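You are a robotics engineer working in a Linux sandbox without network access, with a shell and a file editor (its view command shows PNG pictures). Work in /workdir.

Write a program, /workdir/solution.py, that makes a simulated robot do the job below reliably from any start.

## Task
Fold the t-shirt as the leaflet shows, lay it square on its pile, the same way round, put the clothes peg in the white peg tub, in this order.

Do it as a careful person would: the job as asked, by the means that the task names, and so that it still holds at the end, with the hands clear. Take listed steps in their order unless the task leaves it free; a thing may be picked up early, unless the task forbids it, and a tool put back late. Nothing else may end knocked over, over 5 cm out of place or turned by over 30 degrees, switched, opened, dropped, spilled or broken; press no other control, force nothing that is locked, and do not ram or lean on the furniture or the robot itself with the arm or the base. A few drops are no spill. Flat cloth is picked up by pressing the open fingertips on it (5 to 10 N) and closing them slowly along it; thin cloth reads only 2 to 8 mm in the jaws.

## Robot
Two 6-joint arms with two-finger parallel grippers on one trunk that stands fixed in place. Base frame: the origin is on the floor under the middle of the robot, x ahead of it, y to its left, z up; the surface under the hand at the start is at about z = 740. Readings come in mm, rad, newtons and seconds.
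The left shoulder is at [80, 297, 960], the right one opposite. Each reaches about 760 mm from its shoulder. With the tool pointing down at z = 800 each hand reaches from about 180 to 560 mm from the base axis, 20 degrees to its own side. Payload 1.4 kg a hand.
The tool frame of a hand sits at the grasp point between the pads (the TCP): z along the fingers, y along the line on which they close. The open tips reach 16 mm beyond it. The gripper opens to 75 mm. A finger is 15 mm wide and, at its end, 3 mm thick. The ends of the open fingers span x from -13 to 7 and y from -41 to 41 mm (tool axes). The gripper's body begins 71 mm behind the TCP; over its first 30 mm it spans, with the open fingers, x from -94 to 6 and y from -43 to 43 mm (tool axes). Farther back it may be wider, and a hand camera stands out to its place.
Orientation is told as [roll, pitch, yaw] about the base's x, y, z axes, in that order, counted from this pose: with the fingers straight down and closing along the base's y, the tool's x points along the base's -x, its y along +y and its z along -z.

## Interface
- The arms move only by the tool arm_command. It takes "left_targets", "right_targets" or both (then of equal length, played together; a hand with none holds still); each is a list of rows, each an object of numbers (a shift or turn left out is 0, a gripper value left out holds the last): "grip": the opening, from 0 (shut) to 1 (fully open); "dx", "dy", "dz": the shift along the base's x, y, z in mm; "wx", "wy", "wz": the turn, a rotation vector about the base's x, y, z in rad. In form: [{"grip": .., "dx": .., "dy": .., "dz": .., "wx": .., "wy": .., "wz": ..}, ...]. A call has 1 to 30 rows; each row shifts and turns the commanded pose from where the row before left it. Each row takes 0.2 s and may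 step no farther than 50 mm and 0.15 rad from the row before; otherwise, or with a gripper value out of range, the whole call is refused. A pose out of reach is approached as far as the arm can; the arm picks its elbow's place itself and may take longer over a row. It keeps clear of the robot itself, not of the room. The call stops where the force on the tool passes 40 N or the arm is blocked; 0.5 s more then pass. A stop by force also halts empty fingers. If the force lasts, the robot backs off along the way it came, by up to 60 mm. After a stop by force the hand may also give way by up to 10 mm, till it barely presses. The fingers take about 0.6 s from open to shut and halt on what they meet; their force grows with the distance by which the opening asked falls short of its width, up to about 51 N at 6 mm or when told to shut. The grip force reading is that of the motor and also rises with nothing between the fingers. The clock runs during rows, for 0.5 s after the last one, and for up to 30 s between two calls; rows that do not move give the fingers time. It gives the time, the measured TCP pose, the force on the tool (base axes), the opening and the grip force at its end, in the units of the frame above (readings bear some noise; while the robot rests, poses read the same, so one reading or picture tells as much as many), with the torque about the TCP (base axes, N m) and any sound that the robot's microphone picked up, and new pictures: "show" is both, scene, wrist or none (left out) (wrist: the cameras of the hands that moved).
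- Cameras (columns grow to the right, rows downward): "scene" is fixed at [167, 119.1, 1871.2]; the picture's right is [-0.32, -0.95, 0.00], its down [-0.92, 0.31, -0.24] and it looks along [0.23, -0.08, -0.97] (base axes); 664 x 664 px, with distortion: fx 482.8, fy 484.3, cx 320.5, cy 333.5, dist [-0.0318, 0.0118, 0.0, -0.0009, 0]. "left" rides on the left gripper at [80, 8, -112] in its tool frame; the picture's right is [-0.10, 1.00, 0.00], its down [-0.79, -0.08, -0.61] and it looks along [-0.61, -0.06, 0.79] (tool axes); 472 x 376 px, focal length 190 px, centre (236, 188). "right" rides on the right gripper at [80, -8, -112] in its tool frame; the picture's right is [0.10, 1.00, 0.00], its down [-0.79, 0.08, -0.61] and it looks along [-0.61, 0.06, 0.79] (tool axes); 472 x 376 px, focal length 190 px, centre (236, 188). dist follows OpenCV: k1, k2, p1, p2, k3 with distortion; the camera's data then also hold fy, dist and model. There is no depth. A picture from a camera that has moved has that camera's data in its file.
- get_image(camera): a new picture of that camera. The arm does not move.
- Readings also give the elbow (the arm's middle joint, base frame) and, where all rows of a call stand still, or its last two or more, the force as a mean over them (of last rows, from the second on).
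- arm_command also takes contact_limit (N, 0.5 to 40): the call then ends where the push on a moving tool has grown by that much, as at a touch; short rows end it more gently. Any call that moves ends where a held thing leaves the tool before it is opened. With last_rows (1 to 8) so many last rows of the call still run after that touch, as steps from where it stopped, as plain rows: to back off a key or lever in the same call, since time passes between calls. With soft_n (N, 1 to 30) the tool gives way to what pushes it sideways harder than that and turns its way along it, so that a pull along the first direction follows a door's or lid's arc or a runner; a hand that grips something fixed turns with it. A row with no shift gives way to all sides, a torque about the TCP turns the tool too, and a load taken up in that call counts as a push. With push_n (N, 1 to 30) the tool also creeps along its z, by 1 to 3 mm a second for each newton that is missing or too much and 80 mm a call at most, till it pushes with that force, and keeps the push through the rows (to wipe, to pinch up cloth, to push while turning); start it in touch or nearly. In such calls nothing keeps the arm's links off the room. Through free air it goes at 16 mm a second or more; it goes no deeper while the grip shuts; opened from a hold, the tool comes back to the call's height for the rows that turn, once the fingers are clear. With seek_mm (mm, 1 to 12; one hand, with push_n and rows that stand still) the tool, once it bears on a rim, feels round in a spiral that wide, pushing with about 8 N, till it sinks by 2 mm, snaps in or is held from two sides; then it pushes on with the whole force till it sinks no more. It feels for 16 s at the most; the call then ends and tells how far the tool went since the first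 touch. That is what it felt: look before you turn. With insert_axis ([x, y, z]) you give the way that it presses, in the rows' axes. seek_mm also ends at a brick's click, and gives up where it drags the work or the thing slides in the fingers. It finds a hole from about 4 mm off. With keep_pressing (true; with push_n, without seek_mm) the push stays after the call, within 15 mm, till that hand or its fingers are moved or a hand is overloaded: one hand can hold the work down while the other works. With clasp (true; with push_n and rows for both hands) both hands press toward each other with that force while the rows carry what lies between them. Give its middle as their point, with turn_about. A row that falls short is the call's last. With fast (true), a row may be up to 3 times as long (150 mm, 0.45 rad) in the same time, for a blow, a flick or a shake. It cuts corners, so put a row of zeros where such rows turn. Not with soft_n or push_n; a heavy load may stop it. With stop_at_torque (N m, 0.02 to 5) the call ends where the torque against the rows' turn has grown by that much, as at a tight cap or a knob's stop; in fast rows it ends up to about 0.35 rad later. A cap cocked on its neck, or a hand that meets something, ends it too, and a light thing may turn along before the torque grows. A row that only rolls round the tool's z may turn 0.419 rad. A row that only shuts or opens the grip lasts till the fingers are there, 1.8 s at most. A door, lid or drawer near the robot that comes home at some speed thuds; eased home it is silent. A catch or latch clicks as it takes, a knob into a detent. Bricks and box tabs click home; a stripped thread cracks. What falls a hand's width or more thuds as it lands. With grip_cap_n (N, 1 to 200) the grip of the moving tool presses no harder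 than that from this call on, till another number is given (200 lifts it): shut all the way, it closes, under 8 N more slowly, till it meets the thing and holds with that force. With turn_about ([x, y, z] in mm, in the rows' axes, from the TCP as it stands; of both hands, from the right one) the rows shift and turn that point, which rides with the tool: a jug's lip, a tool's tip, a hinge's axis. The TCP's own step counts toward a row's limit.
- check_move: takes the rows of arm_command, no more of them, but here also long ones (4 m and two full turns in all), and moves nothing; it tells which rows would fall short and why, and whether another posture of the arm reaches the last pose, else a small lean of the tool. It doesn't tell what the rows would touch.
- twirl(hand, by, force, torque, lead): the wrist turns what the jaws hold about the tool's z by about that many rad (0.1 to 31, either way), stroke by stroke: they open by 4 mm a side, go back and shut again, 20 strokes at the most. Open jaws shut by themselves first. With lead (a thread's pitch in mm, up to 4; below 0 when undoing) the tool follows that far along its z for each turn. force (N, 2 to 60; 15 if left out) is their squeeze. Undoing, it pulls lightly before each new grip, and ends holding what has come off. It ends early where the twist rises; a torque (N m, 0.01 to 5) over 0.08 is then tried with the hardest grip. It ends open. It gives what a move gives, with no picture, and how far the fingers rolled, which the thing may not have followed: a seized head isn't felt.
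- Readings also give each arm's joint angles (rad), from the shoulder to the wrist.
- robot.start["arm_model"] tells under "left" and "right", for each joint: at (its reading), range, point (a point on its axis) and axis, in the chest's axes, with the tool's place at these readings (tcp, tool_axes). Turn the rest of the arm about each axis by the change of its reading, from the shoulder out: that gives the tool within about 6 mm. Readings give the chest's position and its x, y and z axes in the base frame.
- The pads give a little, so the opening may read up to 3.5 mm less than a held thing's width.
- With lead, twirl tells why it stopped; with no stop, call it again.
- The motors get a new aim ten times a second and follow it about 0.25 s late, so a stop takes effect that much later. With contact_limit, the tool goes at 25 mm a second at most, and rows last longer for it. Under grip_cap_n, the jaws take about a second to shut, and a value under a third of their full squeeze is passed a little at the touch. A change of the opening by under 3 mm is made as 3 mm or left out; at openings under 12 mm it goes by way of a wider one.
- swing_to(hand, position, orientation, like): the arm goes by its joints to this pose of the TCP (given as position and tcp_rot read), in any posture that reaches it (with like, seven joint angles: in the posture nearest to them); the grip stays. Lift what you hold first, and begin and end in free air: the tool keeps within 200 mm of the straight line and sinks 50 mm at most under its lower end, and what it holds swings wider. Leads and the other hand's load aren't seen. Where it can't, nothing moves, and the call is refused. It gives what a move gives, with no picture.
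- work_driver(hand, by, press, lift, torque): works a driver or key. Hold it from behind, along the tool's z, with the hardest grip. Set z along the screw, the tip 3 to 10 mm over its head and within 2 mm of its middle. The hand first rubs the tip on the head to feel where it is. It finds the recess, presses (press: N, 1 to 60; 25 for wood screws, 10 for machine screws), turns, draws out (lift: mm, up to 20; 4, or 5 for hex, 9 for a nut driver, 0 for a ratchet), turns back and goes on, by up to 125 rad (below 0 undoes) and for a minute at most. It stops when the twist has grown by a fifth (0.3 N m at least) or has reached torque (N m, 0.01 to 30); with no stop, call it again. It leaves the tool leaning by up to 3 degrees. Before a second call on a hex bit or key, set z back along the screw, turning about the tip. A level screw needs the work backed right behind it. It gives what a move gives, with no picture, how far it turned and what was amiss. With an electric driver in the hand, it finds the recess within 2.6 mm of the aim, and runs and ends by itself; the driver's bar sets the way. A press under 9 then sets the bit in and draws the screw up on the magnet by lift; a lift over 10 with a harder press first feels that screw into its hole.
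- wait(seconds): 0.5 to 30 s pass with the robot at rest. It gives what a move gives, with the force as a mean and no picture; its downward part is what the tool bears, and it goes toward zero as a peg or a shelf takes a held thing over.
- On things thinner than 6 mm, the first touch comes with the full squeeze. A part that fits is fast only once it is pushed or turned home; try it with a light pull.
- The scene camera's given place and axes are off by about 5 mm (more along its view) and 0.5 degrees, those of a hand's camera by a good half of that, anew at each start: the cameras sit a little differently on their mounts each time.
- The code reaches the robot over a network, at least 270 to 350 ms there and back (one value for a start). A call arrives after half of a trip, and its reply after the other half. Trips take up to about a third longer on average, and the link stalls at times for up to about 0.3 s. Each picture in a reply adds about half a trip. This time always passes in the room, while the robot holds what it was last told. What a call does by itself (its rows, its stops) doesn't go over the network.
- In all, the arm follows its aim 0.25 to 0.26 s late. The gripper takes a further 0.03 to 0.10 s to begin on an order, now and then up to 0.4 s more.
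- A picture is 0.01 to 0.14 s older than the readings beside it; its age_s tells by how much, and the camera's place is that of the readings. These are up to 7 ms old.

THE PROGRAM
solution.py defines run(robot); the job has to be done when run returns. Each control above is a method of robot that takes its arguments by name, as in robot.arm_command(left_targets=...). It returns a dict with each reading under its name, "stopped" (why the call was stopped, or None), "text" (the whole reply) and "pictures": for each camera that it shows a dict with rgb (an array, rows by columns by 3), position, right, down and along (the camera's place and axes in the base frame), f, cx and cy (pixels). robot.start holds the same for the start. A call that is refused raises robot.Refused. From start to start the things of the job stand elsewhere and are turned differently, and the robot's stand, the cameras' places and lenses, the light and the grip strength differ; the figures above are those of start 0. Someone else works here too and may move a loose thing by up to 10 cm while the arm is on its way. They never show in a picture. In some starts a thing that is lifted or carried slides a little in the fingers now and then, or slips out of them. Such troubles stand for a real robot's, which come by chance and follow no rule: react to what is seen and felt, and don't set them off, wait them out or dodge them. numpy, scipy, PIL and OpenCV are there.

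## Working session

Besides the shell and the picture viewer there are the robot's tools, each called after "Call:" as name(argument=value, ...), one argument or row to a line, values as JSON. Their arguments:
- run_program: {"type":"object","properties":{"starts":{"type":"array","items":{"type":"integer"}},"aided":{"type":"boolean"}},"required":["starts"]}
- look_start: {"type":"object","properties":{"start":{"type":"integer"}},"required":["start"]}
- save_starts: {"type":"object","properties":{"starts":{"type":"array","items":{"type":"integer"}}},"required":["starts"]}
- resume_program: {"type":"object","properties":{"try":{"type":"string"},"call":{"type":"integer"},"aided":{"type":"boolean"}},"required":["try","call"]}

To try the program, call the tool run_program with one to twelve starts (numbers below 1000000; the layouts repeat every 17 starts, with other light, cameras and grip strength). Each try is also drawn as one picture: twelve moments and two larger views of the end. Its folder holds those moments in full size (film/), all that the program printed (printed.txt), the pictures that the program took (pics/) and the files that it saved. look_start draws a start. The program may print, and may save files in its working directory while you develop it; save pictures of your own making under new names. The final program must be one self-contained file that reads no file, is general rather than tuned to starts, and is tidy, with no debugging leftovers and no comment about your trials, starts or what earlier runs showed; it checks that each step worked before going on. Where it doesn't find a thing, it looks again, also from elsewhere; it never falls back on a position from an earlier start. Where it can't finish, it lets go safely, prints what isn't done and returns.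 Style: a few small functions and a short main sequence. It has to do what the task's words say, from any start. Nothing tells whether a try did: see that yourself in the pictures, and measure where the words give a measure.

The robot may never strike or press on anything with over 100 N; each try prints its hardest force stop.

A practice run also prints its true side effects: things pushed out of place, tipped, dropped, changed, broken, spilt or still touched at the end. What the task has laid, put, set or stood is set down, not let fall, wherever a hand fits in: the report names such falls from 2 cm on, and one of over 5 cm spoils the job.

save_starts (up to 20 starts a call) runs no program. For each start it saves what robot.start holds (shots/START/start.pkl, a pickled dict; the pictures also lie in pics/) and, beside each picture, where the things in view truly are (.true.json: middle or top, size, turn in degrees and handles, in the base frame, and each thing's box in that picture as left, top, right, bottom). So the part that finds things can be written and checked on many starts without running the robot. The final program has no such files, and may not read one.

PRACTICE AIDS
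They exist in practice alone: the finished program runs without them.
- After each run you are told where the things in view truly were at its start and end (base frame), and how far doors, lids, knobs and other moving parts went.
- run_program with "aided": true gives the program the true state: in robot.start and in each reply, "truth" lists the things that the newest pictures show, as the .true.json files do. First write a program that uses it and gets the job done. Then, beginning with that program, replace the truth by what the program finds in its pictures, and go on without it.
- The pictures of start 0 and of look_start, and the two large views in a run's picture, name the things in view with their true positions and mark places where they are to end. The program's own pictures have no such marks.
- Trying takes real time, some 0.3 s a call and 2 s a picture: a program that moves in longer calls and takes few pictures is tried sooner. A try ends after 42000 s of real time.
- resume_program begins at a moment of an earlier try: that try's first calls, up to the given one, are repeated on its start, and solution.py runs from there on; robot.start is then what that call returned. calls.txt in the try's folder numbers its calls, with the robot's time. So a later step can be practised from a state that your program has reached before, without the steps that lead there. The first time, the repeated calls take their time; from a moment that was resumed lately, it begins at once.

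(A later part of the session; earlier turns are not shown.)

```bash
cd /workdir && cat src/c_shirt.py
```

```text
# ---------------------------------------------------------------- folding

def flip_in(body, arm, shirt, fold, lying, point, out, bite, peak, least, lift=0):
    """Pinch a point of the shirt's edge, whose part lies in the given frame, and turn it over the fold line."""
    inner, inward = point - bite * out, -arm.side * shirt.axes[1]
    place = lying.world(inner)
    end = at(shirt.world((inner[0], arm.side * (2 * fold + 8) - inner[1])), TABLE + 12 + lift)
    first, last = lying.heading + bearing(out) - arm.side * 90, shirt.heading - bearing(out) + arm.side * 90
    tilt = arm.tilt_for([end + at(30 * inward, 10)], last, least)
    start = arm.tilt_for([at(lying.world(point), height) for height in (CLOTH, CLOTH + 60)], first, max(least, tilt - 20))
    put_aside(body, *(other for other in body.arms if other is not arm))
    pinch(body, {arm: (place, out @ lying.axes, hand_axes(first, start))}, bite + 4)
    body.move({arm: arch(arm, end, hand_axes(last, max(tilt, start - 10)), peak * (abs(inner[1]) - fold))}, step=40, settle=True)
    held = arm.holds(0.8)
    let_go(body, {arm: inward}, 25, 26 if lift else 30, 15 if lift else 12)
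    return held


def find_sleeve(body, arm, shirt):
    """The frame in which the pattern's sleeve lies on the real one, which the first flip has drawn along."""
    side = arm.side
    guess = Frame(Frame(shirt.world((305, side * 225)), shirt.heading + side * 10).world((-340, -side * 245)), shirt.heading + side * 10)
    outline = outline_of(look(body, {arm: (at(shirt.world((330, side * 225)), TABLE + 170), 0, -5)}))
    return refit(guess, (SLEEVE * [1, side])[::side], outline)[0]


def fold_side(body, arm, shirt, fold):
    """Turn one side in along v = fold: first by its lower edge, then by the cuff of its sleeve."""
    mirror = np.array([1, arm.side])
    edge = (shirt, (60, 182) * mirror, (0, 1) * mirror)
    cuff = ((376, 281) - 35 * unit(32)) * mirror, unit(122) * mirror
    if not (any(flip_in(body, arm, shirt, fold, *edge, bite, 0.7, -25) for bite in (36, 40, 44))
            and any(flip_in(body, arm, shirt, fold, find_sleeve(body, arm, shirt), *cuff, bite, 0.8, 0, 6 * (arm.side < 0))
                    for bite in (35, 39, 43))):
        raise Trouble(f'the {arm.name} side of the t-shirt could not be picked up')


def measure_strip(body, strip, length=480):
    """The middle and size of the shirt with both sides in."""
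    views = look_at(body, strip, -150, tilt=-12) + look_at(body, strip, min(90, 520 - strip.origin[0]))
    strip, size, seen = fit_box(strip, (length, WIDTH), outline_of(views, 16))
    if seen < 0.4 or abs(size[1] - WIDTH) > 35:
        raise Trouble('the sides of the t-shirt did not stay in')
    return strip, size


def fold_sides(body, shirt):
    """Sides and sleeves in; the second fold makes up for where the first has come to lie."""
    fold_side(body, body.left, shirt, WIDTH / 2 - 1)
    views = look_at(body, shirt, 90, tilt=-12) + look_at(body, shirt, 330)
    shirt, _ = refit(shirt, SHIRT[len(HALF_SHIRT) - 5:], outline_of(views))
    places, facing = outline_of(views, 12)
    across = shirt.local(places)[facing @ shirt.axes[1] > 0.8, 1]
    edge = np.median(np.r_[WIDTH / 2, across[np.abs(across - WIDTH / 2) < 35]])
    fold_side(body, body.right, shirt, np.clip(WIDTH - 1 - edge, 96, 110))
    return measure_strip(body, Frame(shirt.world((240, 0)), shirt.heading))


def make_room(body, strip, size):
    """Slide the strip to where both hands can work at its hem."""
    hem = strip.world((-size[0] / 2, 0))
    shift = np.array([max(HEM_X - hem[0], 0), min(10 - hem[1], -15)])
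    if shift[0] < 10 and shift[1] > -25:
        return strip, size
    aims = {}
    for arm in body.arms:
        tip, heading = at(strip.world((40, arm.side * 78)), TABLE + 5), -arm.side * 35
        aims[arm] = Goal(tip, hand_axes(heading, arm.tilt_for([tip + at(shift, 0), tip + 60 * UP], heading, 20)), 0.25)
    hover(body, aims, TABLE + 18)
    body.move({arm: [aim, Goal(push=4), Goal(push=4), Goal(aim.tip + at(shift, 0), push=4), Goal(push=4),
                     Goal(aim.tip + at(shift, 15)), Goal(aim.tip + at(shift, 55))] for arm, aim in aims.items()}, step=18)
    return measure_strip(body, Frame(strip.origin + shift, strip.heading), size[0])


def pinch_end(body, end, corners, bite, lean, thickness, push, least):
    """Pinch both corners of an end, deeper each time, till the jaws hold that much cloth; tells how deep.

    The end's frame points into the cloth; corners gives each hand its v, its heading from that frame's, and its tilt.
    """
    body.travel({arm: Goal(at(end.world((50, 1.3 * v)), TABLE + 150), hand_axes(end.heading + heading, tilt))
                 for arm, (v, heading, tilt) in corners.items()})
    empty, bites = body.arms, {}
    for more in 0, 4, 8:
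        bites.update({arm: bite + more for arm in empty})
        spots = {arm: (end.world((bites[arm], v)), -end.axes[0], hand_axes(end.heading + heading, tilt, -np.sign(heading) * (lean + more / 4)))
                 for arm, (v, heading, tilt) in corners.items() if arm in empty}
        pinch(body, spots, bite + 7 + thickness / 4 + 1.5 * more, thickness, push)
        body.move({arm: [Goal(arm.goal.tip + 10 * UP), Goal()] for arm in empty})
        empty = [arm for arm in empty if not arm.holds(least if more < 8 else 0.8)]
        if not empty:
            return bites
        let_go(body, {arm: -end.axes[0] for arm in empty}, 0, 30, 14)
    raise Trouble('the end of the t-shirt could not be picked up')


def holding(arm, frame, u, v, height, tilt, lean):
    """The goal of a hand that holds the hem at its side of a frame's middle line, with the nearer finger leaned down."""
    return Goal(at(frame.world((u, arm.side * v)), TABLE + height), hand_axes(frame.heading - arm.side * 90, tilt, arm.side * lean))


def fold_hem(body, strip, size):
    """Hem up to the collar.  Lifting the hem draws the collar nearer, so it is looked for on the way."""
    hem, v = Frame(strip.world((-size[0] / 2, 0)), strip.heading), size[1] / 2 - 26
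    tilts = {arm: 28 - arm.side * max(hem.origin[1] / 7, -12) for arm in body.arms}
    bites = pinch_end(body, hem, {arm: (arm.side * v, -arm.side * 90, tilts[arm]) for arm in body.arms}, HEM_BITE, HEM_LEAN, 2, HEM_PUSH, 2.4)
    back, v = 200 - hem.origin[0], v + 7
    way = (HEM_BITE, 60, 7), (back + 45, 170, 8), (back, 240, 15), (back + 90, 215, 8), (back + 180, 150, 0)
    body.move({arm: [holding(arm, hem, u, v, height, tilts[arm], lean) for u, height, lean in way] for arm in body.arms},
              step=38, show='wrist', settle=True)
    outline = outline_of(body.views())
    neck, seen = max((refit(Frame(hem.world((-drawn, 0)), hem.heading), NECK, outline) for drawn in (110, 150, 190, 230, 270)),
                     key=lambda fit: fit[1])
    if seen < 0.3 or not all(arm.holds(0.8) for arm in body.arms):
        raise Trouble('the hem could not be brought up to the collar')
    top = Frame(neck.world((490, 0)), hem.heading + np.degrees(hem.local(neck.world((490, 0)))[1] / 400))
    ways = {}
    for arm, bite in bites.items():
        lean = next((lean for lean in range(-15, 45, 5) if arm.reaches(*holding(arm, top, 35 - bite, v, 34, tilts[arm], lean)[:2])), 45)
        ways[arm] = [holding(arm, top, LAND - bite - ahead, v, height, tilts[arm], lean) for ahead, height in ((35, 74), (0, 24))]
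    body.move(ways, step=26, settle=True)
    let_go(body, {arm: top.axes[0] for arm in body.arms}, 35)
    return Frame(top.world((-120, 0)), top.heading)


# ---------------------------------------------------------------- from the table to the pile

def measure_pack(body, pack, spread=15):
    """The middle and size of the folded shirt on the table, and its outline."""
    views = []
    for u, tilt in (-70, -12), (40, -8), (-10, -12), (90, -8):
        views += look_at(body, Frame(pack.origin, 0), u, tilt=tilt)
        guess, score = spot(views, View.cloth_votes, box(240, WIDTH), pack.heading + np.arange(-spread, spread + 1, 5),
                            pack.origin[0] + [-110, 110], pack.origin[1] + [-110, 110], [TABLE + 8])
        outline = outline_of(views, 18)
        found, size, seen = fit_box(guess, (240, WIDTH), outline)
        if len(views) > 2 and score > 0.6 and seen > 0.6:
            return found, size
    raise Trouble('the folded t-shirt was not found')


def swivel(body, pack, target):
    """Press on the middle of the pack and turn it to the target, a little too far at first since it trails the hand."""
    arm = take_turn(body, pack.origin)
    angle = target.heading - pack.heading
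    angle += np.sign(angle) * TRAIL[int(abs(angle) > 90)]
    first = bearing(pack.origin - arm.base) - angle / 2
    start, finish = at(pack.origin, TABLE + 8), at(target.origin, TABLE + 8)
    hover(body, {arm: Goal(start, hand_axes(first, 0), 1.0)}, TABLE + 28)
    body.move({arm: [Goal(start), Goal(push=SPIN_PUSH / 2), Goal(push=SPIN_PUSH)]}, step=14)
    way = [Goal(start + share * (finish - start), hand_axes(first + share * angle, 0), None, SPIN_PUSH) for share in (0.25, 0.5, 0.75, 1)]
    body.move({arm: way + [Goal(None, hand_axes(first + angle - np.sign(angle) * UNTWIST, 0), None, SPIN_PUSH), Goal(finish + 12 * UP), Goal(finish + 90 * UP)]}, step=42)


def turn_round(body, pack):
    """Turn the pack on the table till its collar end is nearest, so that it lies the right way round once turned over."""
    y = min(15, pack.origin[1] + 90)
    target = Frame((365, y), -19 + y / 8)
    swivel(body, Frame(pack.origin, pack.heading + SPIN), target)
    for again in True, True, False:
        pack, size = measure_pack(body, target, 45)
        if abs(pack.heading - target.heading) < 15 and np.linalg.norm(pack.origin - target.origin) < 45:
            return pack, size
        if again:
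            swivel(body, pack, target)
    raise Trouble('the folded t-shirt could not be turned round')


def pile_in(views):
    pile, score = spot(views, View.cloth_votes, box(*PILE_SIZE), range(-30, 31, 5), (250, 500), (230, 640), [PILE - 8])
    return pile if score > 0.4 else None


def measure_pile(body, pile, top):
    """The middle and size of the pile's outline, and the frame of the print on its top, if that is seen."""
    put_aside(body, body.right)
    views = [view for u in (-45, 75) for view in look(body, {body.left: (at(pile.world((u, 0)), top + 215), 0, -8)})]
    pile, size, seen = fit_box(pile, PILE_SIZE, outline_of(views, 6, top - 12))
    places = grid(np.arange(-85, 60.0, 2), np.arange(-70, 70.0, 2), top)
    printed = views[0].sample(~views[0].blue(), np.dstack([pile.world(places[..., :2]), places[..., 2]])) > 0.5
    return pile, size, pile.world(np.median(places[printed, :2], axis=0)) if seen > 0.2 and printed.sum() > 300 else None


def find_pile(body):
    """The pile's frame, with u toward the collar, its size and the place of its print."""
    for places in [(290, 400), (300, 300)], [(300, 510), (400, 400), (240, 380)]:
        pile, size, printed = measure_pile(body, search(body, 'the pile', pile_in, places), PILE)
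        if printed is not None and pile.local(printed)[0] < -15 and np.abs(size - PILE_SIZE).max() < 25:
            return pile, size, printed
    raise Trouble('no pile with its collars away from the robot was found')


def stretched(arm, tip, heading, tilt, lean):
    """The goal at a place, with the hand turned toward the line of the arm no more than its reach needs.

    High up the hand leans, which only bends the cloth in its jaws; low down there is room for a tilt alone.
    """
    line, high = bearing(tip[:2] - arm.base), np.clip((tip[2] - PILE - 20) / 140, 0, 1)
    wanted = np.array([heading, tilt, lean])
    utmost = (1 - high) * np.array([line, 72, lean]) + high * np.array([heading, line - heading + 90, -100])
    for share in np.linspace(0, 1, 16):
        goal = Goal(tip, hand_axes(*wanted + share ** np.array([3, 2, 1]) * (utmost - wanted)))
        if arm.reaches(*goal[:2], 0.7):
            break
    return goal


def lay_on_pile(body, pack, size, pile):
    """Lift the pack by its fold and lay it on the pile from the far edge on, which turns it over."""
    tilts, v = dict(zip(body.arms, TILTS)), size[1] / 2 - INSET
    fold = Frame(pack.world((size[0] / 2, 0)), pack.heading + 180)
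    bites = pinch_end(body, fold, {arm: (-arm.side * v, -90, tilts[arm]) for arm in body.arms}, BITE, LEAN, 24, PUSH, 2.4)
    bite, v = np.mean(list(bites.values())), v + APART
    span, far = size[0] - bite, size[0] / 2 + AHEAD

    def carrying(arm, frame, u, height, lean, skew=0.0):
        """With skew the pack hangs aslant to the left, beyond the reach of the right hand."""
        shift = skew * min(height - PILE, span)
        more = (1 + arm.side) * v * shift / span
        heading = frame.heading if frame is pack or arm is body.left else max(frame.heading, 0)
        return stretched(arm, at(frame.world((u + more, arm.side * v - shift)), height + more), heading + 90, tilts[arm], lean)

    def lead(frame, steps, skew=0.0, **options):
        body.move({arm: [carrying(arm, frame, *step, skew) for step in steps] for arm in body.arms}, **options)
        if not all(arm.holds(0.8) for arm in body.arms):
            raise Trouble('the t-shirt slipped out of the fingers')

    top = PILE + span + 42
    skew = next((skew for skew in np.arange(0, SKEW, 0.02)
                 if body.right.reaches(*carrying(body.right, pile, far + OVER, top - 15, -35, skew)[:2], 0.58)), SKEW)
    way = (8, TABLE + 50, 0), (40, TABLE + 130, -5), (85, TABLE + 205, -20), (95, top, -35)
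    lead(pack, [(span - size[0] / 2 - back, height, lean) for back, height, lean in way], step=36)
    lead(pile, [(far + OVER, top, -35), (far + OVER, top, -35)], skew, step=36)
    way = (0, 1.07 - SINK), (0.12, 0.95 - SINK), (0.43, 0.72 - SINK), (0.7, 0.48 - SINK / 2), (0.89, 0.26)
    lead(pile, [(far + OVER - back * (span + OVER), PILE + up * span, back * (END_LEAN + 35) - 35) for back, up in way], skew, step=30, settle=True)
    for back, height in (7, LOW + 14), (0, LOW):
        lead(pile, [(far - span + back, PILE + height, END_LEAN)], step=12, settle=True)
    room = min(arm.goal.tip[0] for arm in body.arms) - NEAREST
    let_go(body, {arm: -pile.axes[0] for arm in body.arms}, np.clip(room - 13, 0, RAKE), 26)
```

```bash
cd /workdir && cat src/d_peg.py; cat dev/h2.py; cat dev/st.py; cat dev/off.py; ls runs | tail -15; ls runs/016_start2
```

```text
# ---------------------------------------------------------------- the peg

def peg_in(views, height=TABLE + 9):
    """The frame of the peg, along its length: a slim red patch that is not part of an orange one."""
    xs, ys = np.arange(150, 700, 1.5), np.arange(-600, 660, 1.5)
    for view in views:
        red, fiery = (np.uint8(view.sample(mask, grid(xs, ys, height)) > 0.5) for mask in (view.red(), view.fiery()))
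        count, labels = cv2.connectedComponents(cv2.dilate(red, np.ones((7, 7), np.uint8)))
        for label in range(1, count):
            rows, columns = np.nonzero(red * (labels == label))
            if len(rows) > max(150, 0.77 * fiery[labels == label].sum()):
                places = np.c_[xs[rows], ys[columns]]
                peg = Frame(places.mean(0), bearing(np.linalg.eigh(np.cov(places.T))[1][:, 1]))
                low, high = np.percentile(peg.local(places), [1, 99], axis=0)
                if 55 < high[0] - low[0] < 100 and 10 < high[1] - low[1] < 42:
                    return Frame(peg.world(((low[0] + high[0]) / 2, 0)), peg.heading)
    return None


def tub_in(views):
    """The frame of the white tub, along its length."""
    shape, heights = box(125, 85), [TABLE + 4, TABLE + 31]
    tub, _ = spot(views, View.white_votes, shape, range(0, 180, 10), (250, 690), (100, 650), heights)
    tub, score = spot(views, View.white_votes, shape, tub.heading + np.arange(-9, 10, 3),
                      tub.origin[0] + np.array([-12, 12]), tub.origin[1] + np.array([-12, 12]), heights, 2.0)
    return tub if score > TUB_SCORE else None


def white_around(view, peg):
    """Whether the peg lies within the tub, which then shows on all its sides."""
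    corners = box(96, 42)
    sides = peg.world(np.linspace(corners, np.roll(corners, 1, 0), 20))
    return view.sample(view.white(), np.dstack([sides, np.full(sides.shape[:2], TABLE + 9)])).mean(0).min() > 0.45


def pose_along(arm, thing, height):
    """The goal over a thing with the jaws across its length, leaning no more than the arm needs to reach it."""
    outward = bearing(thing.origin - arm.base)
    off = (thing.heading - outward + 90) % 180 - 90
    sideways = abs(off) > 40
    for slope in range(0, 41, 3):
        axes = hand_axes(outward + off, slope * (not sideways), -np.sign(off) * slope * sideways)
        if all(arm.reaches(at(thing.origin, height + above), axes) for above in (0, 60)):
            break
    return Goal(at(thing.origin, height), axes)


def pick_peg(body, peg):
    """Grip the peg with the nearer hand; tells that hand, or None if the peg is not in it."""
    arm = take_turn(body, peg.origin)
    aim = pose_along(arm, peg, TABLE + 5)
    body.travel({arm: Goal(aim.tip + 110 * UP, aim.axes, 0.65)}, show='wrist', settle=True)
    for height, show in (45, 'wrist'), (16, 'none'):
        peg = peg_in(body.views())
        if peg is None or np.linalg.norm(peg.origin - aim.tip[:2]) > 25:
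            return None
        aim = pose_along(arm, peg, TABLE + 5)
        body.move({arm: [Goal(aim.tip + (height + 12) * UP, aim.axes), Goal(aim.tip + height * UP)]}, step=20, show=show, settle=True)
    body.move({arm: [aim]}, step=8, settle=True)
    body.move({arm: [Goal(grip=0.0), Goal(), Goal(), Goal()]}, grip_cap_n=25)
    body.move({arm: [Goal(aim.tip + 50 * UP)]}, step=20)
    if arm.holds(8):
        return arm
    body.move({arm: [Goal(grip=0.65), Goal(aim.tip + 110 * UP)]})
    return None


def set_down(body, arm, aim):
    """Lower the peg till it rests, let go and back off."""
    hover(body, {arm: Goal(aim.tip, aim.axes, 0.0)}, aim.tip[2] - 4)
    body.move({arm: [aim, Goal(push=1.0), Goal(push=1.0)]}, step=8)
    body.move({arm: [Goal(None, None, (arm.width + 14) / 75), Goal(), Goal(aim.tip - 45 * aim.axes[:, 2]), Goal(aim.tip + 110 * UP)]}, step=20)


def find_tub(body):
    """The tub's frame, from close by if what the hand holds does not hide it."""
    tub = search(body, 'the peg tub', tub_in, [(420, 390), (440, 270), (400, 510), (330, 380), (440, 150)])
    close = tub_in(look_down(body, tub.origin - 125 * unit(bearing(tub.origin - body.left.base)), 225))
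    return tub if close is None else close


def tub_below(view, tub):
    """Whether white shows where the tub should be, and hardly any table."""
    places = grid(np.arange(-50, 51.0, 3), np.arange(-33, 34.0, 3), TABLE + 20)
    places[..., :2] = tub.world(places[..., :2])
    white, table = ((view.sample(mask, places) > 0.5).sum() for mask in (view.white(), view.wood() & ~view.white()))
    return white > 60 and white > 4 * table


def put_in_tub(body, tub):
    """Set the peg down in the tub, once a look from right above shows the tub in its place; tells that place."""
    arm = body.left
    for _ in range(3):
        aim = pose_along(arm, tub, TABLE + 8)
        body.travel({arm: Goal(aim.tip + 90 * UP, aim.axes)}, show='wrist', settle=True)
        if not arm.holds(8):
            return tub
        if tub_below(body.views()[0], tub):
            set_down(body, arm, aim)
            return tub
        tub = find_tub(body)
    raise Trouble('the peg tub does not stay in its place')


def stow_peg(body):
    """Put the peg in the tub, looking for it anew after each move.  The right hand sets it down where the left can take it."""
    places = [(340, -260), (320, -60), (300, -400), (320, 120), (450, 380), (480, -200), (480, 40), (280, 280)]
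    tub = find_tub(body)
    for _ in range(PEG_TRIES):
        peg = search(body, 'the clothes peg', peg_in, places)
        if white_around(body.views()[0], peg):
            return
        arm = pick_peg(body, peg)
        if arm is body.right:
            set_down(body, arm, pose_along(arm, Frame(HANDOVER, 0), TABLE + 5))
        elif arm is body.left:
            tub = put_in_tub(body, tub)
        last = (arm or body.nearer(peg.origin)).tip[:2]
        places.insert(0, last - 70 * unit(bearing(last - body.nearer(last).base)))
    raise Trouble('the clothes peg could not be put in the tub')
def wrap(name, after=None, before=None):
    f = globals()[name]
    def g(*a, **k):
        if before: before(*a, **k)
        r = f(*a, **k)
        if after: after(r, *a, **k)
        return r
    globals()[name] = g
def truth_of(body, word):
    for rep in [e['rep'] for e in LOG[::-1]] + [body.robot.start]:
        t = [t for t in rep.get('truth', []) if word in t['name']]
        if t: return max(t, key=lambda t: (t.get('centre') or t['top'])[2])
def tell(body):
    t = true_shirt(body.reply)
    if t: print('   truth', [np.array(t[k]).astype(int).tolist() for k in ('corners', 'top_z', 'neck', 'own_corners') if k in t])
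FAKE = lambda body: type(body.robot).__name__ == 'Fake'
def _survey(shirt, body):
    global CONV, BODY, SHIRT0
    SHIRT0 = shirt; BODY = body; t0 = true_shirt(body.robot.start); print('shirt', shirt.origin, shirt.heading); note('shirt0', (shirt.origin, shirt.heading))
    if t0: T = Frame((t0['own_corners'][0][0], t0['neck'][1]), 0); CONV = lambda p: shirt.world(T.local(p))
wrap('survey', _survey)
def _found(word):
    def f(r, views, *a):
        t = truth_of(BODY, word)
        print('   see', word, r and (r.origin, round(r.heading, 1)), 'true', t and (CONV(t.get('centre') or t['top']), t['yaw']))
    return f
wrap('peg_in', _found('clothes')); wrap('tub_in', _found('peg tub')); wrap('pile_in', _found('folded'))
def _pile(r, body, pile, top):
    t = truth_of(body, 'folded'); print('   pile', r[0].origin, round(r[0].heading, 1), r[1], r[2], 'true', t and (CONV(t['centre']), t['yaw'] + 90)); note('pilefit', (r[0].origin, r[0].heading, r[1]))
wrap('measure_pile', _pile)
def _strip(r, body, *a): print('   strip', r[0].origin, round(r[0].heading, 1), r[1]); note('strip', (r[0].origin, r[0].heading, r[1]))
wrap('measure_strip', _strip)
def _pack(r, body, *a): print('   pack', r[0].origin, round(r[0].heading, 1), r[1]); note('pack', (r[0].origin, r[0].heading, r[1])); tell(body)
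wrap('measure_pack', _pack)
wrap('tub_below', lambda r, *a: print('   tub_below', r)); wrap('white_around', lambda r, *a: print('   white_around', r))
_spot = spot
def spot(*a, **k):
    r = _spot(*a, **k); print('     spot', a[1].__name__, r[0].origin, r[0].heading, round(r[1], 2)); return r
PILES = {0: (339, 411, 2), 1: (363, 326, 14), 2: (323, 381, -10), 3: (375, 496, -2), 4: (363, 389, 7), 5: (316, 416, -3), 6: (309, 500, 2), 7: (374, 308, 1), 8: (383, 349, 2),
         9: (369, 339, 6), 10: (319, 402, 4), 11: (378, 400, 2), 12: (360, 295, 8), 13: (378, 459, -2), 14: (333, 454, 9), 15: (316, 404, -7), 16: (359, 338, 7)}
WATCH = set()
_inner = Body.move
def _watched(self, ways, step=36.0, show='none', settle=False, **options):
    who = sys._getframe(1).f_code.co_name
    if show == 'none' and who in WATCH: show = 'both'
    _logged.who = who
    return _inner(self, ways, step, show, settle, **options)
Body.move = _watched
def on_pile(body, pile, tag):
    put_aside(body, body.right)
    body.travel({body.left: Goal(np.array([330., 60, 1000]), hand_axes(-45, 0), 1.0)}, 950, show='scene', settle=True)
    t = truth_of(body, 'folded'); true = Frame(CONV(t['centre']), t['yaw'] + 90 + SHIRT0.heading) if t and t['centre'][2] > 760 else pile
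    note('pile', (true.origin, true.heading)); note('tag', tag); s = true_shirt(body.reply)
    if 'corners' in s:
        c = true.local([CONV(p) for p in s['corners']]); print('   on pile', tag, 'middle', c.mean(0), 'corners', c.round().ravel(), 'top', s['top_z'], 'neck', true.local(CONV(s['neck'])), 'fit', true.local(pile.origin))
    else: print('   on pile', s)
"st.py RUN tags cols scale [starts]: top-down scene views at the parks with these tags"
import sys;sys.path.insert(0,'/workdir/dev')
from ov import *
run,tags,cols,s=sys.argv[1],sys.argv[2].split(','),int(sys.argv[3]),float(sys.argv[4]);ims=[]
for tag in tags:
  for d in dirs(run,eval(sys.argv[5]) if len(sys.argv)>5 else None):
    L=load(d);E=[e for e in L if e.get('notes',{}).get('tag')==tag]
    if not E: ims.append(np.zeros_like(ims[-1]));continue
    e=E[-1];b=body_at(d,e);v=[v for v in b.views() if v.arm is None][0];n=e['notes']
    t=[t for x in L[:L.index(e)+1] for t in x['rep'].get('truth',[]) if 'club' in t['name']][-1] if 0 else None
    if 'pile' in n: fr,z=Frame(*n['pile']),797
    else:
        P=[x['notes']['pack'] for x in L[:[id(x) for x in L].index(id(e))+1] if 'pack' in x.get('notes',{})]
        fr,z=Frame(P[-1][0],0),752
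    im=top(v,fr,(-190,190),(-170,170),s,z=z,raw=b.reply['pictures']['scene']['rgb'])
    cv2.rectangle(im,(int((170-107)*s),int((190-122)*s)),(int((170+107)*s),int((190+122)*s)),(0,0,255),1)
    cv2.putText(im,d.split('start')[-1]+' '+tag,(3,14),0,.5,(0,0,255),1);ims.append(im)
sheet(ims,cols)
"offline namespace with the whole program"
import sys,glob;sys.path.insert(0,'/workdir/dev')
exec(''.join(open(f).read() for f in sorted(glob.glob('/workdir/src/[a-z]_*.py'))))
import pickle,util
from ov import load,dirs,top,sheet
np.set_printoptions(precision=1,suppress=True,linewidth=170)
class Rb:pass
def body_at(d,e,last=None):
    i=int(d.split('start')[-1]);r=Rb();r.start=util.start(i if glob.glob(f'/workdir/shots/{i}') else i%17);b=Body(r);last=last or e
    for a in b.arms:a.error=last['arms'][a.name]['error'];a.read(e['rep'])
    b.scene_error=last['scene_error']
    b.reply=dict(e['rep'],pictures={c:dict(p,rgb=cv2.imread(p['file'])[:,:,::-1]) for c,p in e['pics'].items()})
    return b
def conv(d,L):
    i=int(d.split('start')[-1])%17;t0=util.truth(i)['blue club t-shirt'];sh=Frame(*[e['notes']['shirt0'] for e in L if 'shirt0' in e.get('notes',{})][0])
    T=Frame((t0['own_corners'][0][0],t0['neck'][1]),0);return lambda p:sh.world(T.local(p))
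015_start5
015_start6
015_start8
016_start0
016_start1
016_start12
016_start14
016_start2
016_start3
016_start4
016_start5
016_start6
016_start7
016_start8
016_start9
calls.txt
film
film.png
log.pkl
log.txt
pics
printed.txt
solution.py
```

```bash
cd /workdir && cat runs/016_start3/log.txt | cut -c1-260 | tail -60
```

```text
 64 fold_hem  t=185.4 T=4434 r tip [497.8 -46.7 769.6] miss [5.  2.2 5.6] F [-11.8, -1.8, 0.7] w 1.7 50.6 
 65 let_go    t=188.1 T=4535 l tip [551.3 131.7 820.5] miss [ -1.8   3.9 -23.5] F [1.8, -1.4, -3.1] w 30.3 0.1 
 65 let_go    t=188.1 T=4535 r tip [545.6 -50.2 845. ] miss [2.8 0.4 1. ] F [-0.8, 0.1, -1.3] w 29.9 0.1 
 66 travel    t=192.6 T=4549 l tip [336.9 178.7 948.8] miss [-5.1  0.4 -1.2] F [7.5, -1.2, 1.6] w 74.8 0.0 
 66 travel    t=192.6 T=4549 r tip [341.9 -90.7 948.6] miss [-0.1  0.9 -1.4] F [7.2, 2.0, 2.7] w 75.1 0.0 
     spot cloth_votes [402.   43.4] -7.008497595184448 0.78
 67 travel    t=195.3 T=4557 l tip [445.8 181.3 941.8] miss [-6.2  2.9 -8.2] F [-10.1, 2.3, -4.1] w 74.8 0.0 
 67 travel    t=195.3 T=4557 r tip [445.5 -95.4 944.8] miss [-6.5 -3.8 -5.2] F [-11.4, -4.1, -4.8] w 75.1 0.0 
     spot cloth_votes [402.   43.4] -7.008497595184448 0.81
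 68 travel    t=197.7 T=4565 l tip [395.  179.1 943.9] miss [-6.9  0.7 -6.1] F [8.6, -1.7, 2.9] w 74.8 0.1 
 68 travel    t=197.7 T=4565 r tip [395.8 -89.4 946.1] miss [-6.1  2.2 -3.9] F [7.8, 3.9, 3.4] w 75.1 0.0 
     spot cloth_votes [402.   43.4] -7.008497595184448 0.81
 69 travel    t=200.2 T=4572 l tip [493.2 182.7 937.9] miss [ -8.8   4.3 -12.1] F [-11.9, 2.7, -3.5] w 74.8 0.1 
 69 travel    t=200.2 T=4572 r tip [494.2 -97.2 941.4] miss [-7.8 -5.5 -8.6] F [-9.8, -4.5, -3.9] w 75.1 0.1 
     spot cloth_votes [402.   43.4] -7.008497595184448 0.81
not done the folded t-shirt was not found
 70 travel    t=204.3 T=4584 l tip [240.4 472.8 997.4] miss [-9.6  2.8 -2.6] F [4.4, 3.9, 3.1] w 74.8 0.0 
 70 travel    t=204.3 T=4584 r tip [ 245.3 -476.3 1000.8] miss [-4.7 -6.3  0.8] F [3.9, -2.2, 3.6] w 75.1 0.0 
 71 travel    t=206.8 T=4591 l tip [409.9 388.1 978. ] miss [-10.1  -1.9 -12. ] F [-8.1, -2.1, -4.2] w 74.8 0.0 
     spot white_votes [635. 450.] 90 0.44
     spot white_votes [633. 452.] 96 0.45
   see peg tub None true (array([633.8, 455.7]), -82.0)
 72 travel    t=209.2 T=4598 l tip [434.9 268.4 979.5] miss [ -5.1  -1.6 -10.5] F [-0.9, -0.4, -0.8] w 74.8 0.0 
     spot white_votes [630. 460.] 90 0.48
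     spot white_votes [632. 460.] 96 0.54
   see peg tub (array([632., 460.]), np.int64(96)) true (array([633.8, 455.7]), -82.0)
 73 travel    t=211.7 T=4605 l tip [495.2 431.3 952.1] miss [-16.5   5.  -12.9] F [-11.0, -3.4, -3.9] w 74.8 0.0 
     spot white_votes [635. 455.] 90 0.56
     spot white_votes [635. 451.] 96 0.61
   see peg tub (array([635., 451.]), np.int64(96)) true (array([633.8, 455.7]), -82.0)
 74 travel    t=214.6 T=4613 l tip [244.9 468.8 997.1] miss [-5.1 -1.2 -2.9] F [4.6, 2.9, 2.3] w 74.8 0.1 
 75 travel    t=217.3 T=4621 r tip [ 334.1 -262.1  985.7] miss [-5.9 -2.1 -4.3] F [-6.5, -1.2, -4.2] w 75.1 0.0 
   see clothes (array([ 393.1, -179.5]), np.float64(153.8)) true (array([ 400.9, -181.1]), -24.0)
   white_around False
 76 travel    t=220.0 T=4628 r tip [ 392.3 -179.7  855.1] miss [-0.9 -0.2  0.1] F [-0.1, -1.7, 2.4] w 48.3 0.1 
   see clothes None true (array([ 400.9, -181.1]), -24.0)
 77 travel    t=222.9 T=4637 r tip [ 327.5 -204.6  990. ] miss [ 1.1 -1.1  0. ] F [-0.8, -1.6, -3.5] w 75.1 0.1 
   see clothes (array([ 391.9, -178.5]), np.float64(153.4)) true (array([ 400.9, -181.1]), -24.0)
   white_around False
 78 travel    t=226.1 T=4646 r tip [ 386.6 -180.1  851.8] miss [-5.2 -1.5 -3.2] F [0.5, 0.9, 3.0] w 49.3 0.0 
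   see clothes None true (array([ 400.9, -181.1]), -24.0)
 79 travel    t=229.2 T=4655 r tip [ 320.6 -203.6  989.8] miss [-0.3  0.5 -0.2] F [-0.8, -1.1, -2.7] w 75.1 0.0 
   see clothes (array([ 390.5, -179.1]), np.float64(153.0)) true (array([ 400.9, -181.1]), -24.0)
   white_around False
 80 travel    t=232.3 T=4664 r tip [ 386.9 -180.4  850.8] miss [-3.6 -1.3 -4.2] F [0.1, 1.4, 2.0] w 48.6 0.2 
   see clothes None true (array([ 400.9, -181.1]), -24.0)
 81 travel    t=235.4 T=4672 r tip [ 322.1 -205.2  990. ] miss [ 1.  -0.8 -0. ] F [-0.4, -1.4, -4.2] w 75.1 0.2 
   see clothes None true (array([ 400.9, -181.1]), -24.0)
 82 travel    t=237.3 T=4678 r tip [ 320.9 -203.5  992.1] miss [-0.   0.7  2.1] F [5.8, 0.2, 2.8] w 75.1 0.0 
   see clothes (array([ 392.5, -178.6]), np.float64(154.3)) true (array([ 400.9, -181.1]), -24.0)
   white_around False
 83 travel    t=240.4 T=4686 r tip [ 386.4 -179.9  850.6] miss [-6.1 -1.3 -4.4] F [-1.0, 0.1, 1.7] w 49.3 0.0 
   see clothes None true (array([ 400.9, -181.1]), -24.0)
 84 travel    t=243.5 T=4695 r tip [ 320.7 -203.3  990.4] miss [-0.   0.7  0.4] F [0.2, -1.1, -4.3] w 74.8 0.1 
   see clothes (array([ 392.5, -179.2]), np.float64(154.6)) true (array([ 400.9, -181.1]), -24.0)
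   white_around False
 85 travel    t=246.7 T=4704 r tip [ 388.7 -180.   852.6] miss [-3.8 -0.8 -2.4] F [0.9, 1.5, 2.1] w 49.0 0.1 
   see clothes None true (array([ 400.9, -181.1]), -24.0)
not done the clothes peg could not be put in the tub
 86 travel    t=249.9 T=4712 r tip [ 248.7 -478.4 1000.2] miss [-1.3 -8.4  0.2] F [0.3, 0.0, -3.8] w 74.5 0.0 
```

```bash
cd /workdir && grep -n -E "STOP|stop|strip|pinch|fold_hem|make_room|hover" runs/016_start3/log.txt | cut -c1-220 | sed -n 1,200p | tail -62; cat dev/raw.py; python dev/raw.py 016 '3:76:r,3:75:r,3:67:l,3:67:r,3:63:l,3:63:r' 3 1.0
```

```text
16:  8 hover     t=26.2 T=514 l tip [283.9 245.9 787. ] miss [-2.6 -0.6 -1. ] F [0.6, 0.6, 2.8] w 40.1 0.1 
17:  9 hover     t=27.9 T=520 l tip [285.1 247.1 774.5] miss [-1.4  0.6 -0.5] F [-1.4, 2.0, 2.9] w 40.1 0.1 
18: 10 pinch     t=31.9 T=751 l tip [280.5 229.5 744.2] miss [-6.1  3.   1.9] F [-4.2, 2.9, 5.5] w 3.4 13.6 
23: 15 hover     t=46.1 T=1122 l tip [556.4 309.9 790.3] miss [ 3.8 -2.9  2.3] F [-0.5, 0.4, 2.5] w 38.8 0.0 
24: 16 hover     t=47.8 T=1125 l tip [551.7 311.8 774.6] miss [-0.9 -0.9 -0.4] F [-1.4, -0.7, 2.0] w 38.8 0.1 
25: 17 pinch     t=51.7 T=1232 l tip [560.2 304.3 746.1] miss [-6.1  5.4  3.8] F [-12.2, 1.5, 11.3] w 4.8 10.0 
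34: 24 hover     t=75.9 T=1732 r tip [283.  -79.7 787.3] miss [ 1.5 -1.6 -0.7] F [2.0, -0.5, 3.2] w 40.1 0.1 
35: 25 hover     t=77.6 T=1737 r tip [280.4 -78.1 774.9] miss [-1.1  0.  -0.1] F [0.8, -1.3, 3.3] w 40.1 0.1 
36: 26 pinch     t=81.7 T=1897 r tip [282.  -64.  740.4] miss [ 0.6 -5.8 -2. ] F [-4.9, -6.1, 4.9] w 2.7 51.2 
41: 31 hover     t=95.7 T=2120 r tip [ 556.3 -145.3  789.4] miss [1.5 1.4 1.4] F [1.0, -0.4, 3.2] w 38.8 0.0 
42: 32 hover     t=97.3 T=2123 r tip [ 554.1 -147.1  774.3] miss [-0.7 -0.5 -0.7] F [0.1, -0.4, 2.0] w 38.8 0.1 
43: 33 pinch     t=101.2 T=2208 r tip [ 562.1 -137.2  739.4] miss [-5.7 -5.1 -3. ] F [-6.8, -3.8, 9.6] w 4.1 12.5 
50:   strip [462.2  77. ] 1.1 [477.1 215.4]
53: 39 hover     t=121.6 T=2547 l tip [501.3 155.8 803.5] miss [0.6 0.1 0.5] F [0.7, 0.1, 3.0] w 18.7 0.0 
54: 39 hover     t=121.6 T=2547 r tip [504.3   2.4 806.3] miss [0.6 2.6 3.3] F [0.1, -0.7, 2.3] w 19.0 0.0 
55: 40 hover     t=123.2 T=2551 l tip [501.  156.3 790. ] miss [ 0.3  0.5 -0. ] F [0.2, -0.9, 2.4] w 18.7 0.0 
56: 40 hover     t=123.2 T=2551 r tip [503.1  -1.1 788.9] miss [-0.7 -0.8 -1.1] F [0.0, 0.0, 1.6] w 19.0 0.0 
57: 41 make_room t=127.4 T=2648 l tip [563.1  96.  792.3] miss [ 1.2  2.5 -7.7] F [-0.6, 0.2, -3.6] w 18.7 0.1 
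58: 41 make_room t=127.4 T=2648 r tip [563.2 -60.2 793.1] miss [-1.8  2.3 -6.9] F [-1.2, 0.4, -2.9] w 19.0 0.0 
63:   strip [526.3  32.1] -3.1 [470.6 216.8]
68: 46 hover     t=141.4 T=2681 l tip [309.9 122.2 790.5] miss [ 3.9 -4.1  2.5] F [0.5, 0.2, 4.0] w 35.4 0.0 
69: 46 hover     t=141.4 T=2681 r tip [298.8 -36.8 788.5] miss [1.7 1.4 0.5] F [1.2, 0.1, 3.7] w 35.7 0.1 
70: 47 hover     t=143.1 T=2684 l tip [305.6 125.8 774.7] miss [-0.4 -0.6 -0.3] F [-0.5, -1.7, 3.3] w 35.4 0.0 
71: 47 hover     t=143.1 T=2684 r tip [297.7 -38.3 774.9] miss [ 0.5 -0.1 -0.1] F [-0.2, -0.3, 3.9] w 35.7 0.1 
72: 48 pinch     t=146.9 T=2795 l tip [317.8 123.  741.5] miss [-5.9 -2.4 -0.8] F [-7.3, 1.5, 12.1] w 2.0 9.3 
73: 48 pinch     t=146.9 T=2795 r tip [306.7 -36.  740.1] miss [-8.1  3.1 -2.2] F [-6.0, -1.4, 8.7] w 2.4 27.4 
74: 49 pinch_end t=148.2 T=2855 l tip [324.3 119.4 753.5] miss [ 0.7 -6.   1.1] F [-1.3, 0.1, -4.7] w 2.0 9.5 
75: 49 pinch_end t=148.2 T=2855 r tip [313.3 -36.3 754.9] miss [-1.6  2.8  2.6] F [-1.4, 0.2, -3.8] w 2.4 26.7 
80: 52 hover     t=155.0 T=3007 l tip [308.9 127.2 788. ] miss [ 2.   0.9 -0. ] F [1.7, 0.3, 3.0] w 41.8 0.0 
81: 52 hover     t=155.0 T=3007 r tip [299.2 -38.5 788.2] miss [ 1.  -0.3  0.2] F [1.4, 0.1, 3.0] w 41.8 0.1 
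82: 53 hover     t=156.7 T=3011 l tip [306.7 126.4 775.1] miss [-0.2  0.1  0.1] F [1.2, 0.9, 3.1] w 41.8 0.1 
83: 53 hover     t=156.7 T=3011 r tip [298.2 -38.  774.4] miss [ 0.1  0.2 -0.6] F [1.0, -0.3, 3.6] w 41.8 0.0 
84: 54 pinch     t=160.8 T=3155 l tip [320.6 122.2 741.2] miss [-7.  -3.1 -1.2] F [-8.2, 2.2, 11.1] w 3.1 50.7 
85: 54 pinch     t=160.8 T=3155 r tip [309.4 -35.8 739.7] miss [-9.5  3.5 -2.7] F [-6.6, -2.3, 8.0] w 1.7 50.9 
86: 55 pinch_end t=162.1 T=3221 l tip [326.3 119.4 754.4] miss [-1.3 -5.8  2. ] F [-0.4, -0.8, -4.0] w 2.7 51.2 
87: 55 pinch_end t=162.1 T=3221 r tip [317.6 -33.3 755.8] miss [-1.3  6.   3.5] F [-2.3, 1.0, -3.7] w 1.7 51.2 
90: 58 hover     t=168.4 T=3488 r tip [299.  -39.5 787.7] miss [-0.2 -1.3 -0.3] F [0.9, -1.3, 4.3] w 47.3 0.1 
91: 59 hover     t=170.1 T=3557 r tip [298.4 -37.8 775.1] miss [-0.7  0.5  0.1] F [1.4, -0.3, 3.3] w 47.3 0.1 
92: 60 pinch     t=173.6 T=3730 r tip [291.5 -38.  740.6] miss [0. 0. 0.] F [1.0, 1.3, -0.9] w 5.4 0.0 NOT OK
93:    !! stopped in row 14 (right hand): the force on the tool passed its limit at 40 N (the readings are from after the stop); the commanded pose is now the measured one
94: 61 pinch     t=176.2 T=3868 r tip [313.4 -38.4 740. ] miss [-9.4  1.1 -2.3] F [-6.5, -1.3, 7.9] w 1.7 51.0 
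95: 62 pinch_end t=177.5 T=3932 r tip [316.9 -38.2 753.5] miss [-5.9  1.3  1.1] F [-0.6, 1.3, -4.1] w 1.7 51.0 
96: 63 fold_hem  t=182.1 T=4313 l tip [376.7 129.  882.1] miss [-7.9 -0.1 -7.9] F [-6.8, 2.3, -0.6] w 2.7 50.7 
97: 63 fold_hem  t=182.1 T=4313 r tip [367.6 -56.3 881.5] miss [-7.5 -6.9 -8.5] F [-5.2, -1.7, -2.3] w 1.7 51.0 
98: 64 fold_hem  t=185.4 T=4434 l tip [501.5 130.1 765.1] miss [-1.5  0.5  1.1] F [-9.2, 1.9, 2.3] w 2.7 51.0 
99: 64 fold_hem  t=185.4 T=4434 r tip [497.8 -46.7 769.6] miss [5.  2.2 5.6] F [-11.8, -1.8, 0.7] w 1.7 50.6 
"raw.py RUN 'start:index:cam,...' cols scale"
import sys;sys.path.insert(0,'/workdir/dev')
from ov import *
run,cols,s=sys.argv[1],int(sys.argv[3]),float(sys.argv[4]);ims=[];Ls={}
for it in sys.argv[2].split(','):
    st,i,c=it.split(':');c={'l':'left','r':'right','s':'scene'}[c]
    if st not in Ls: Ls[st]=load(dirs(run,[int(st)])[-1])
    im=cv2.imread(Ls[st][int(i)-1]['pics'][c]['file']);im=cv2.resize(im,(int(472*s),int(376*s)) if c!='scene' or 1 else None,interpolation=cv2.INTER_AREA)
    cv2.putText(im,it,(3,18),0,.6,(0,0,255),2);ims.append(im)
sheet(ims,cols)
```

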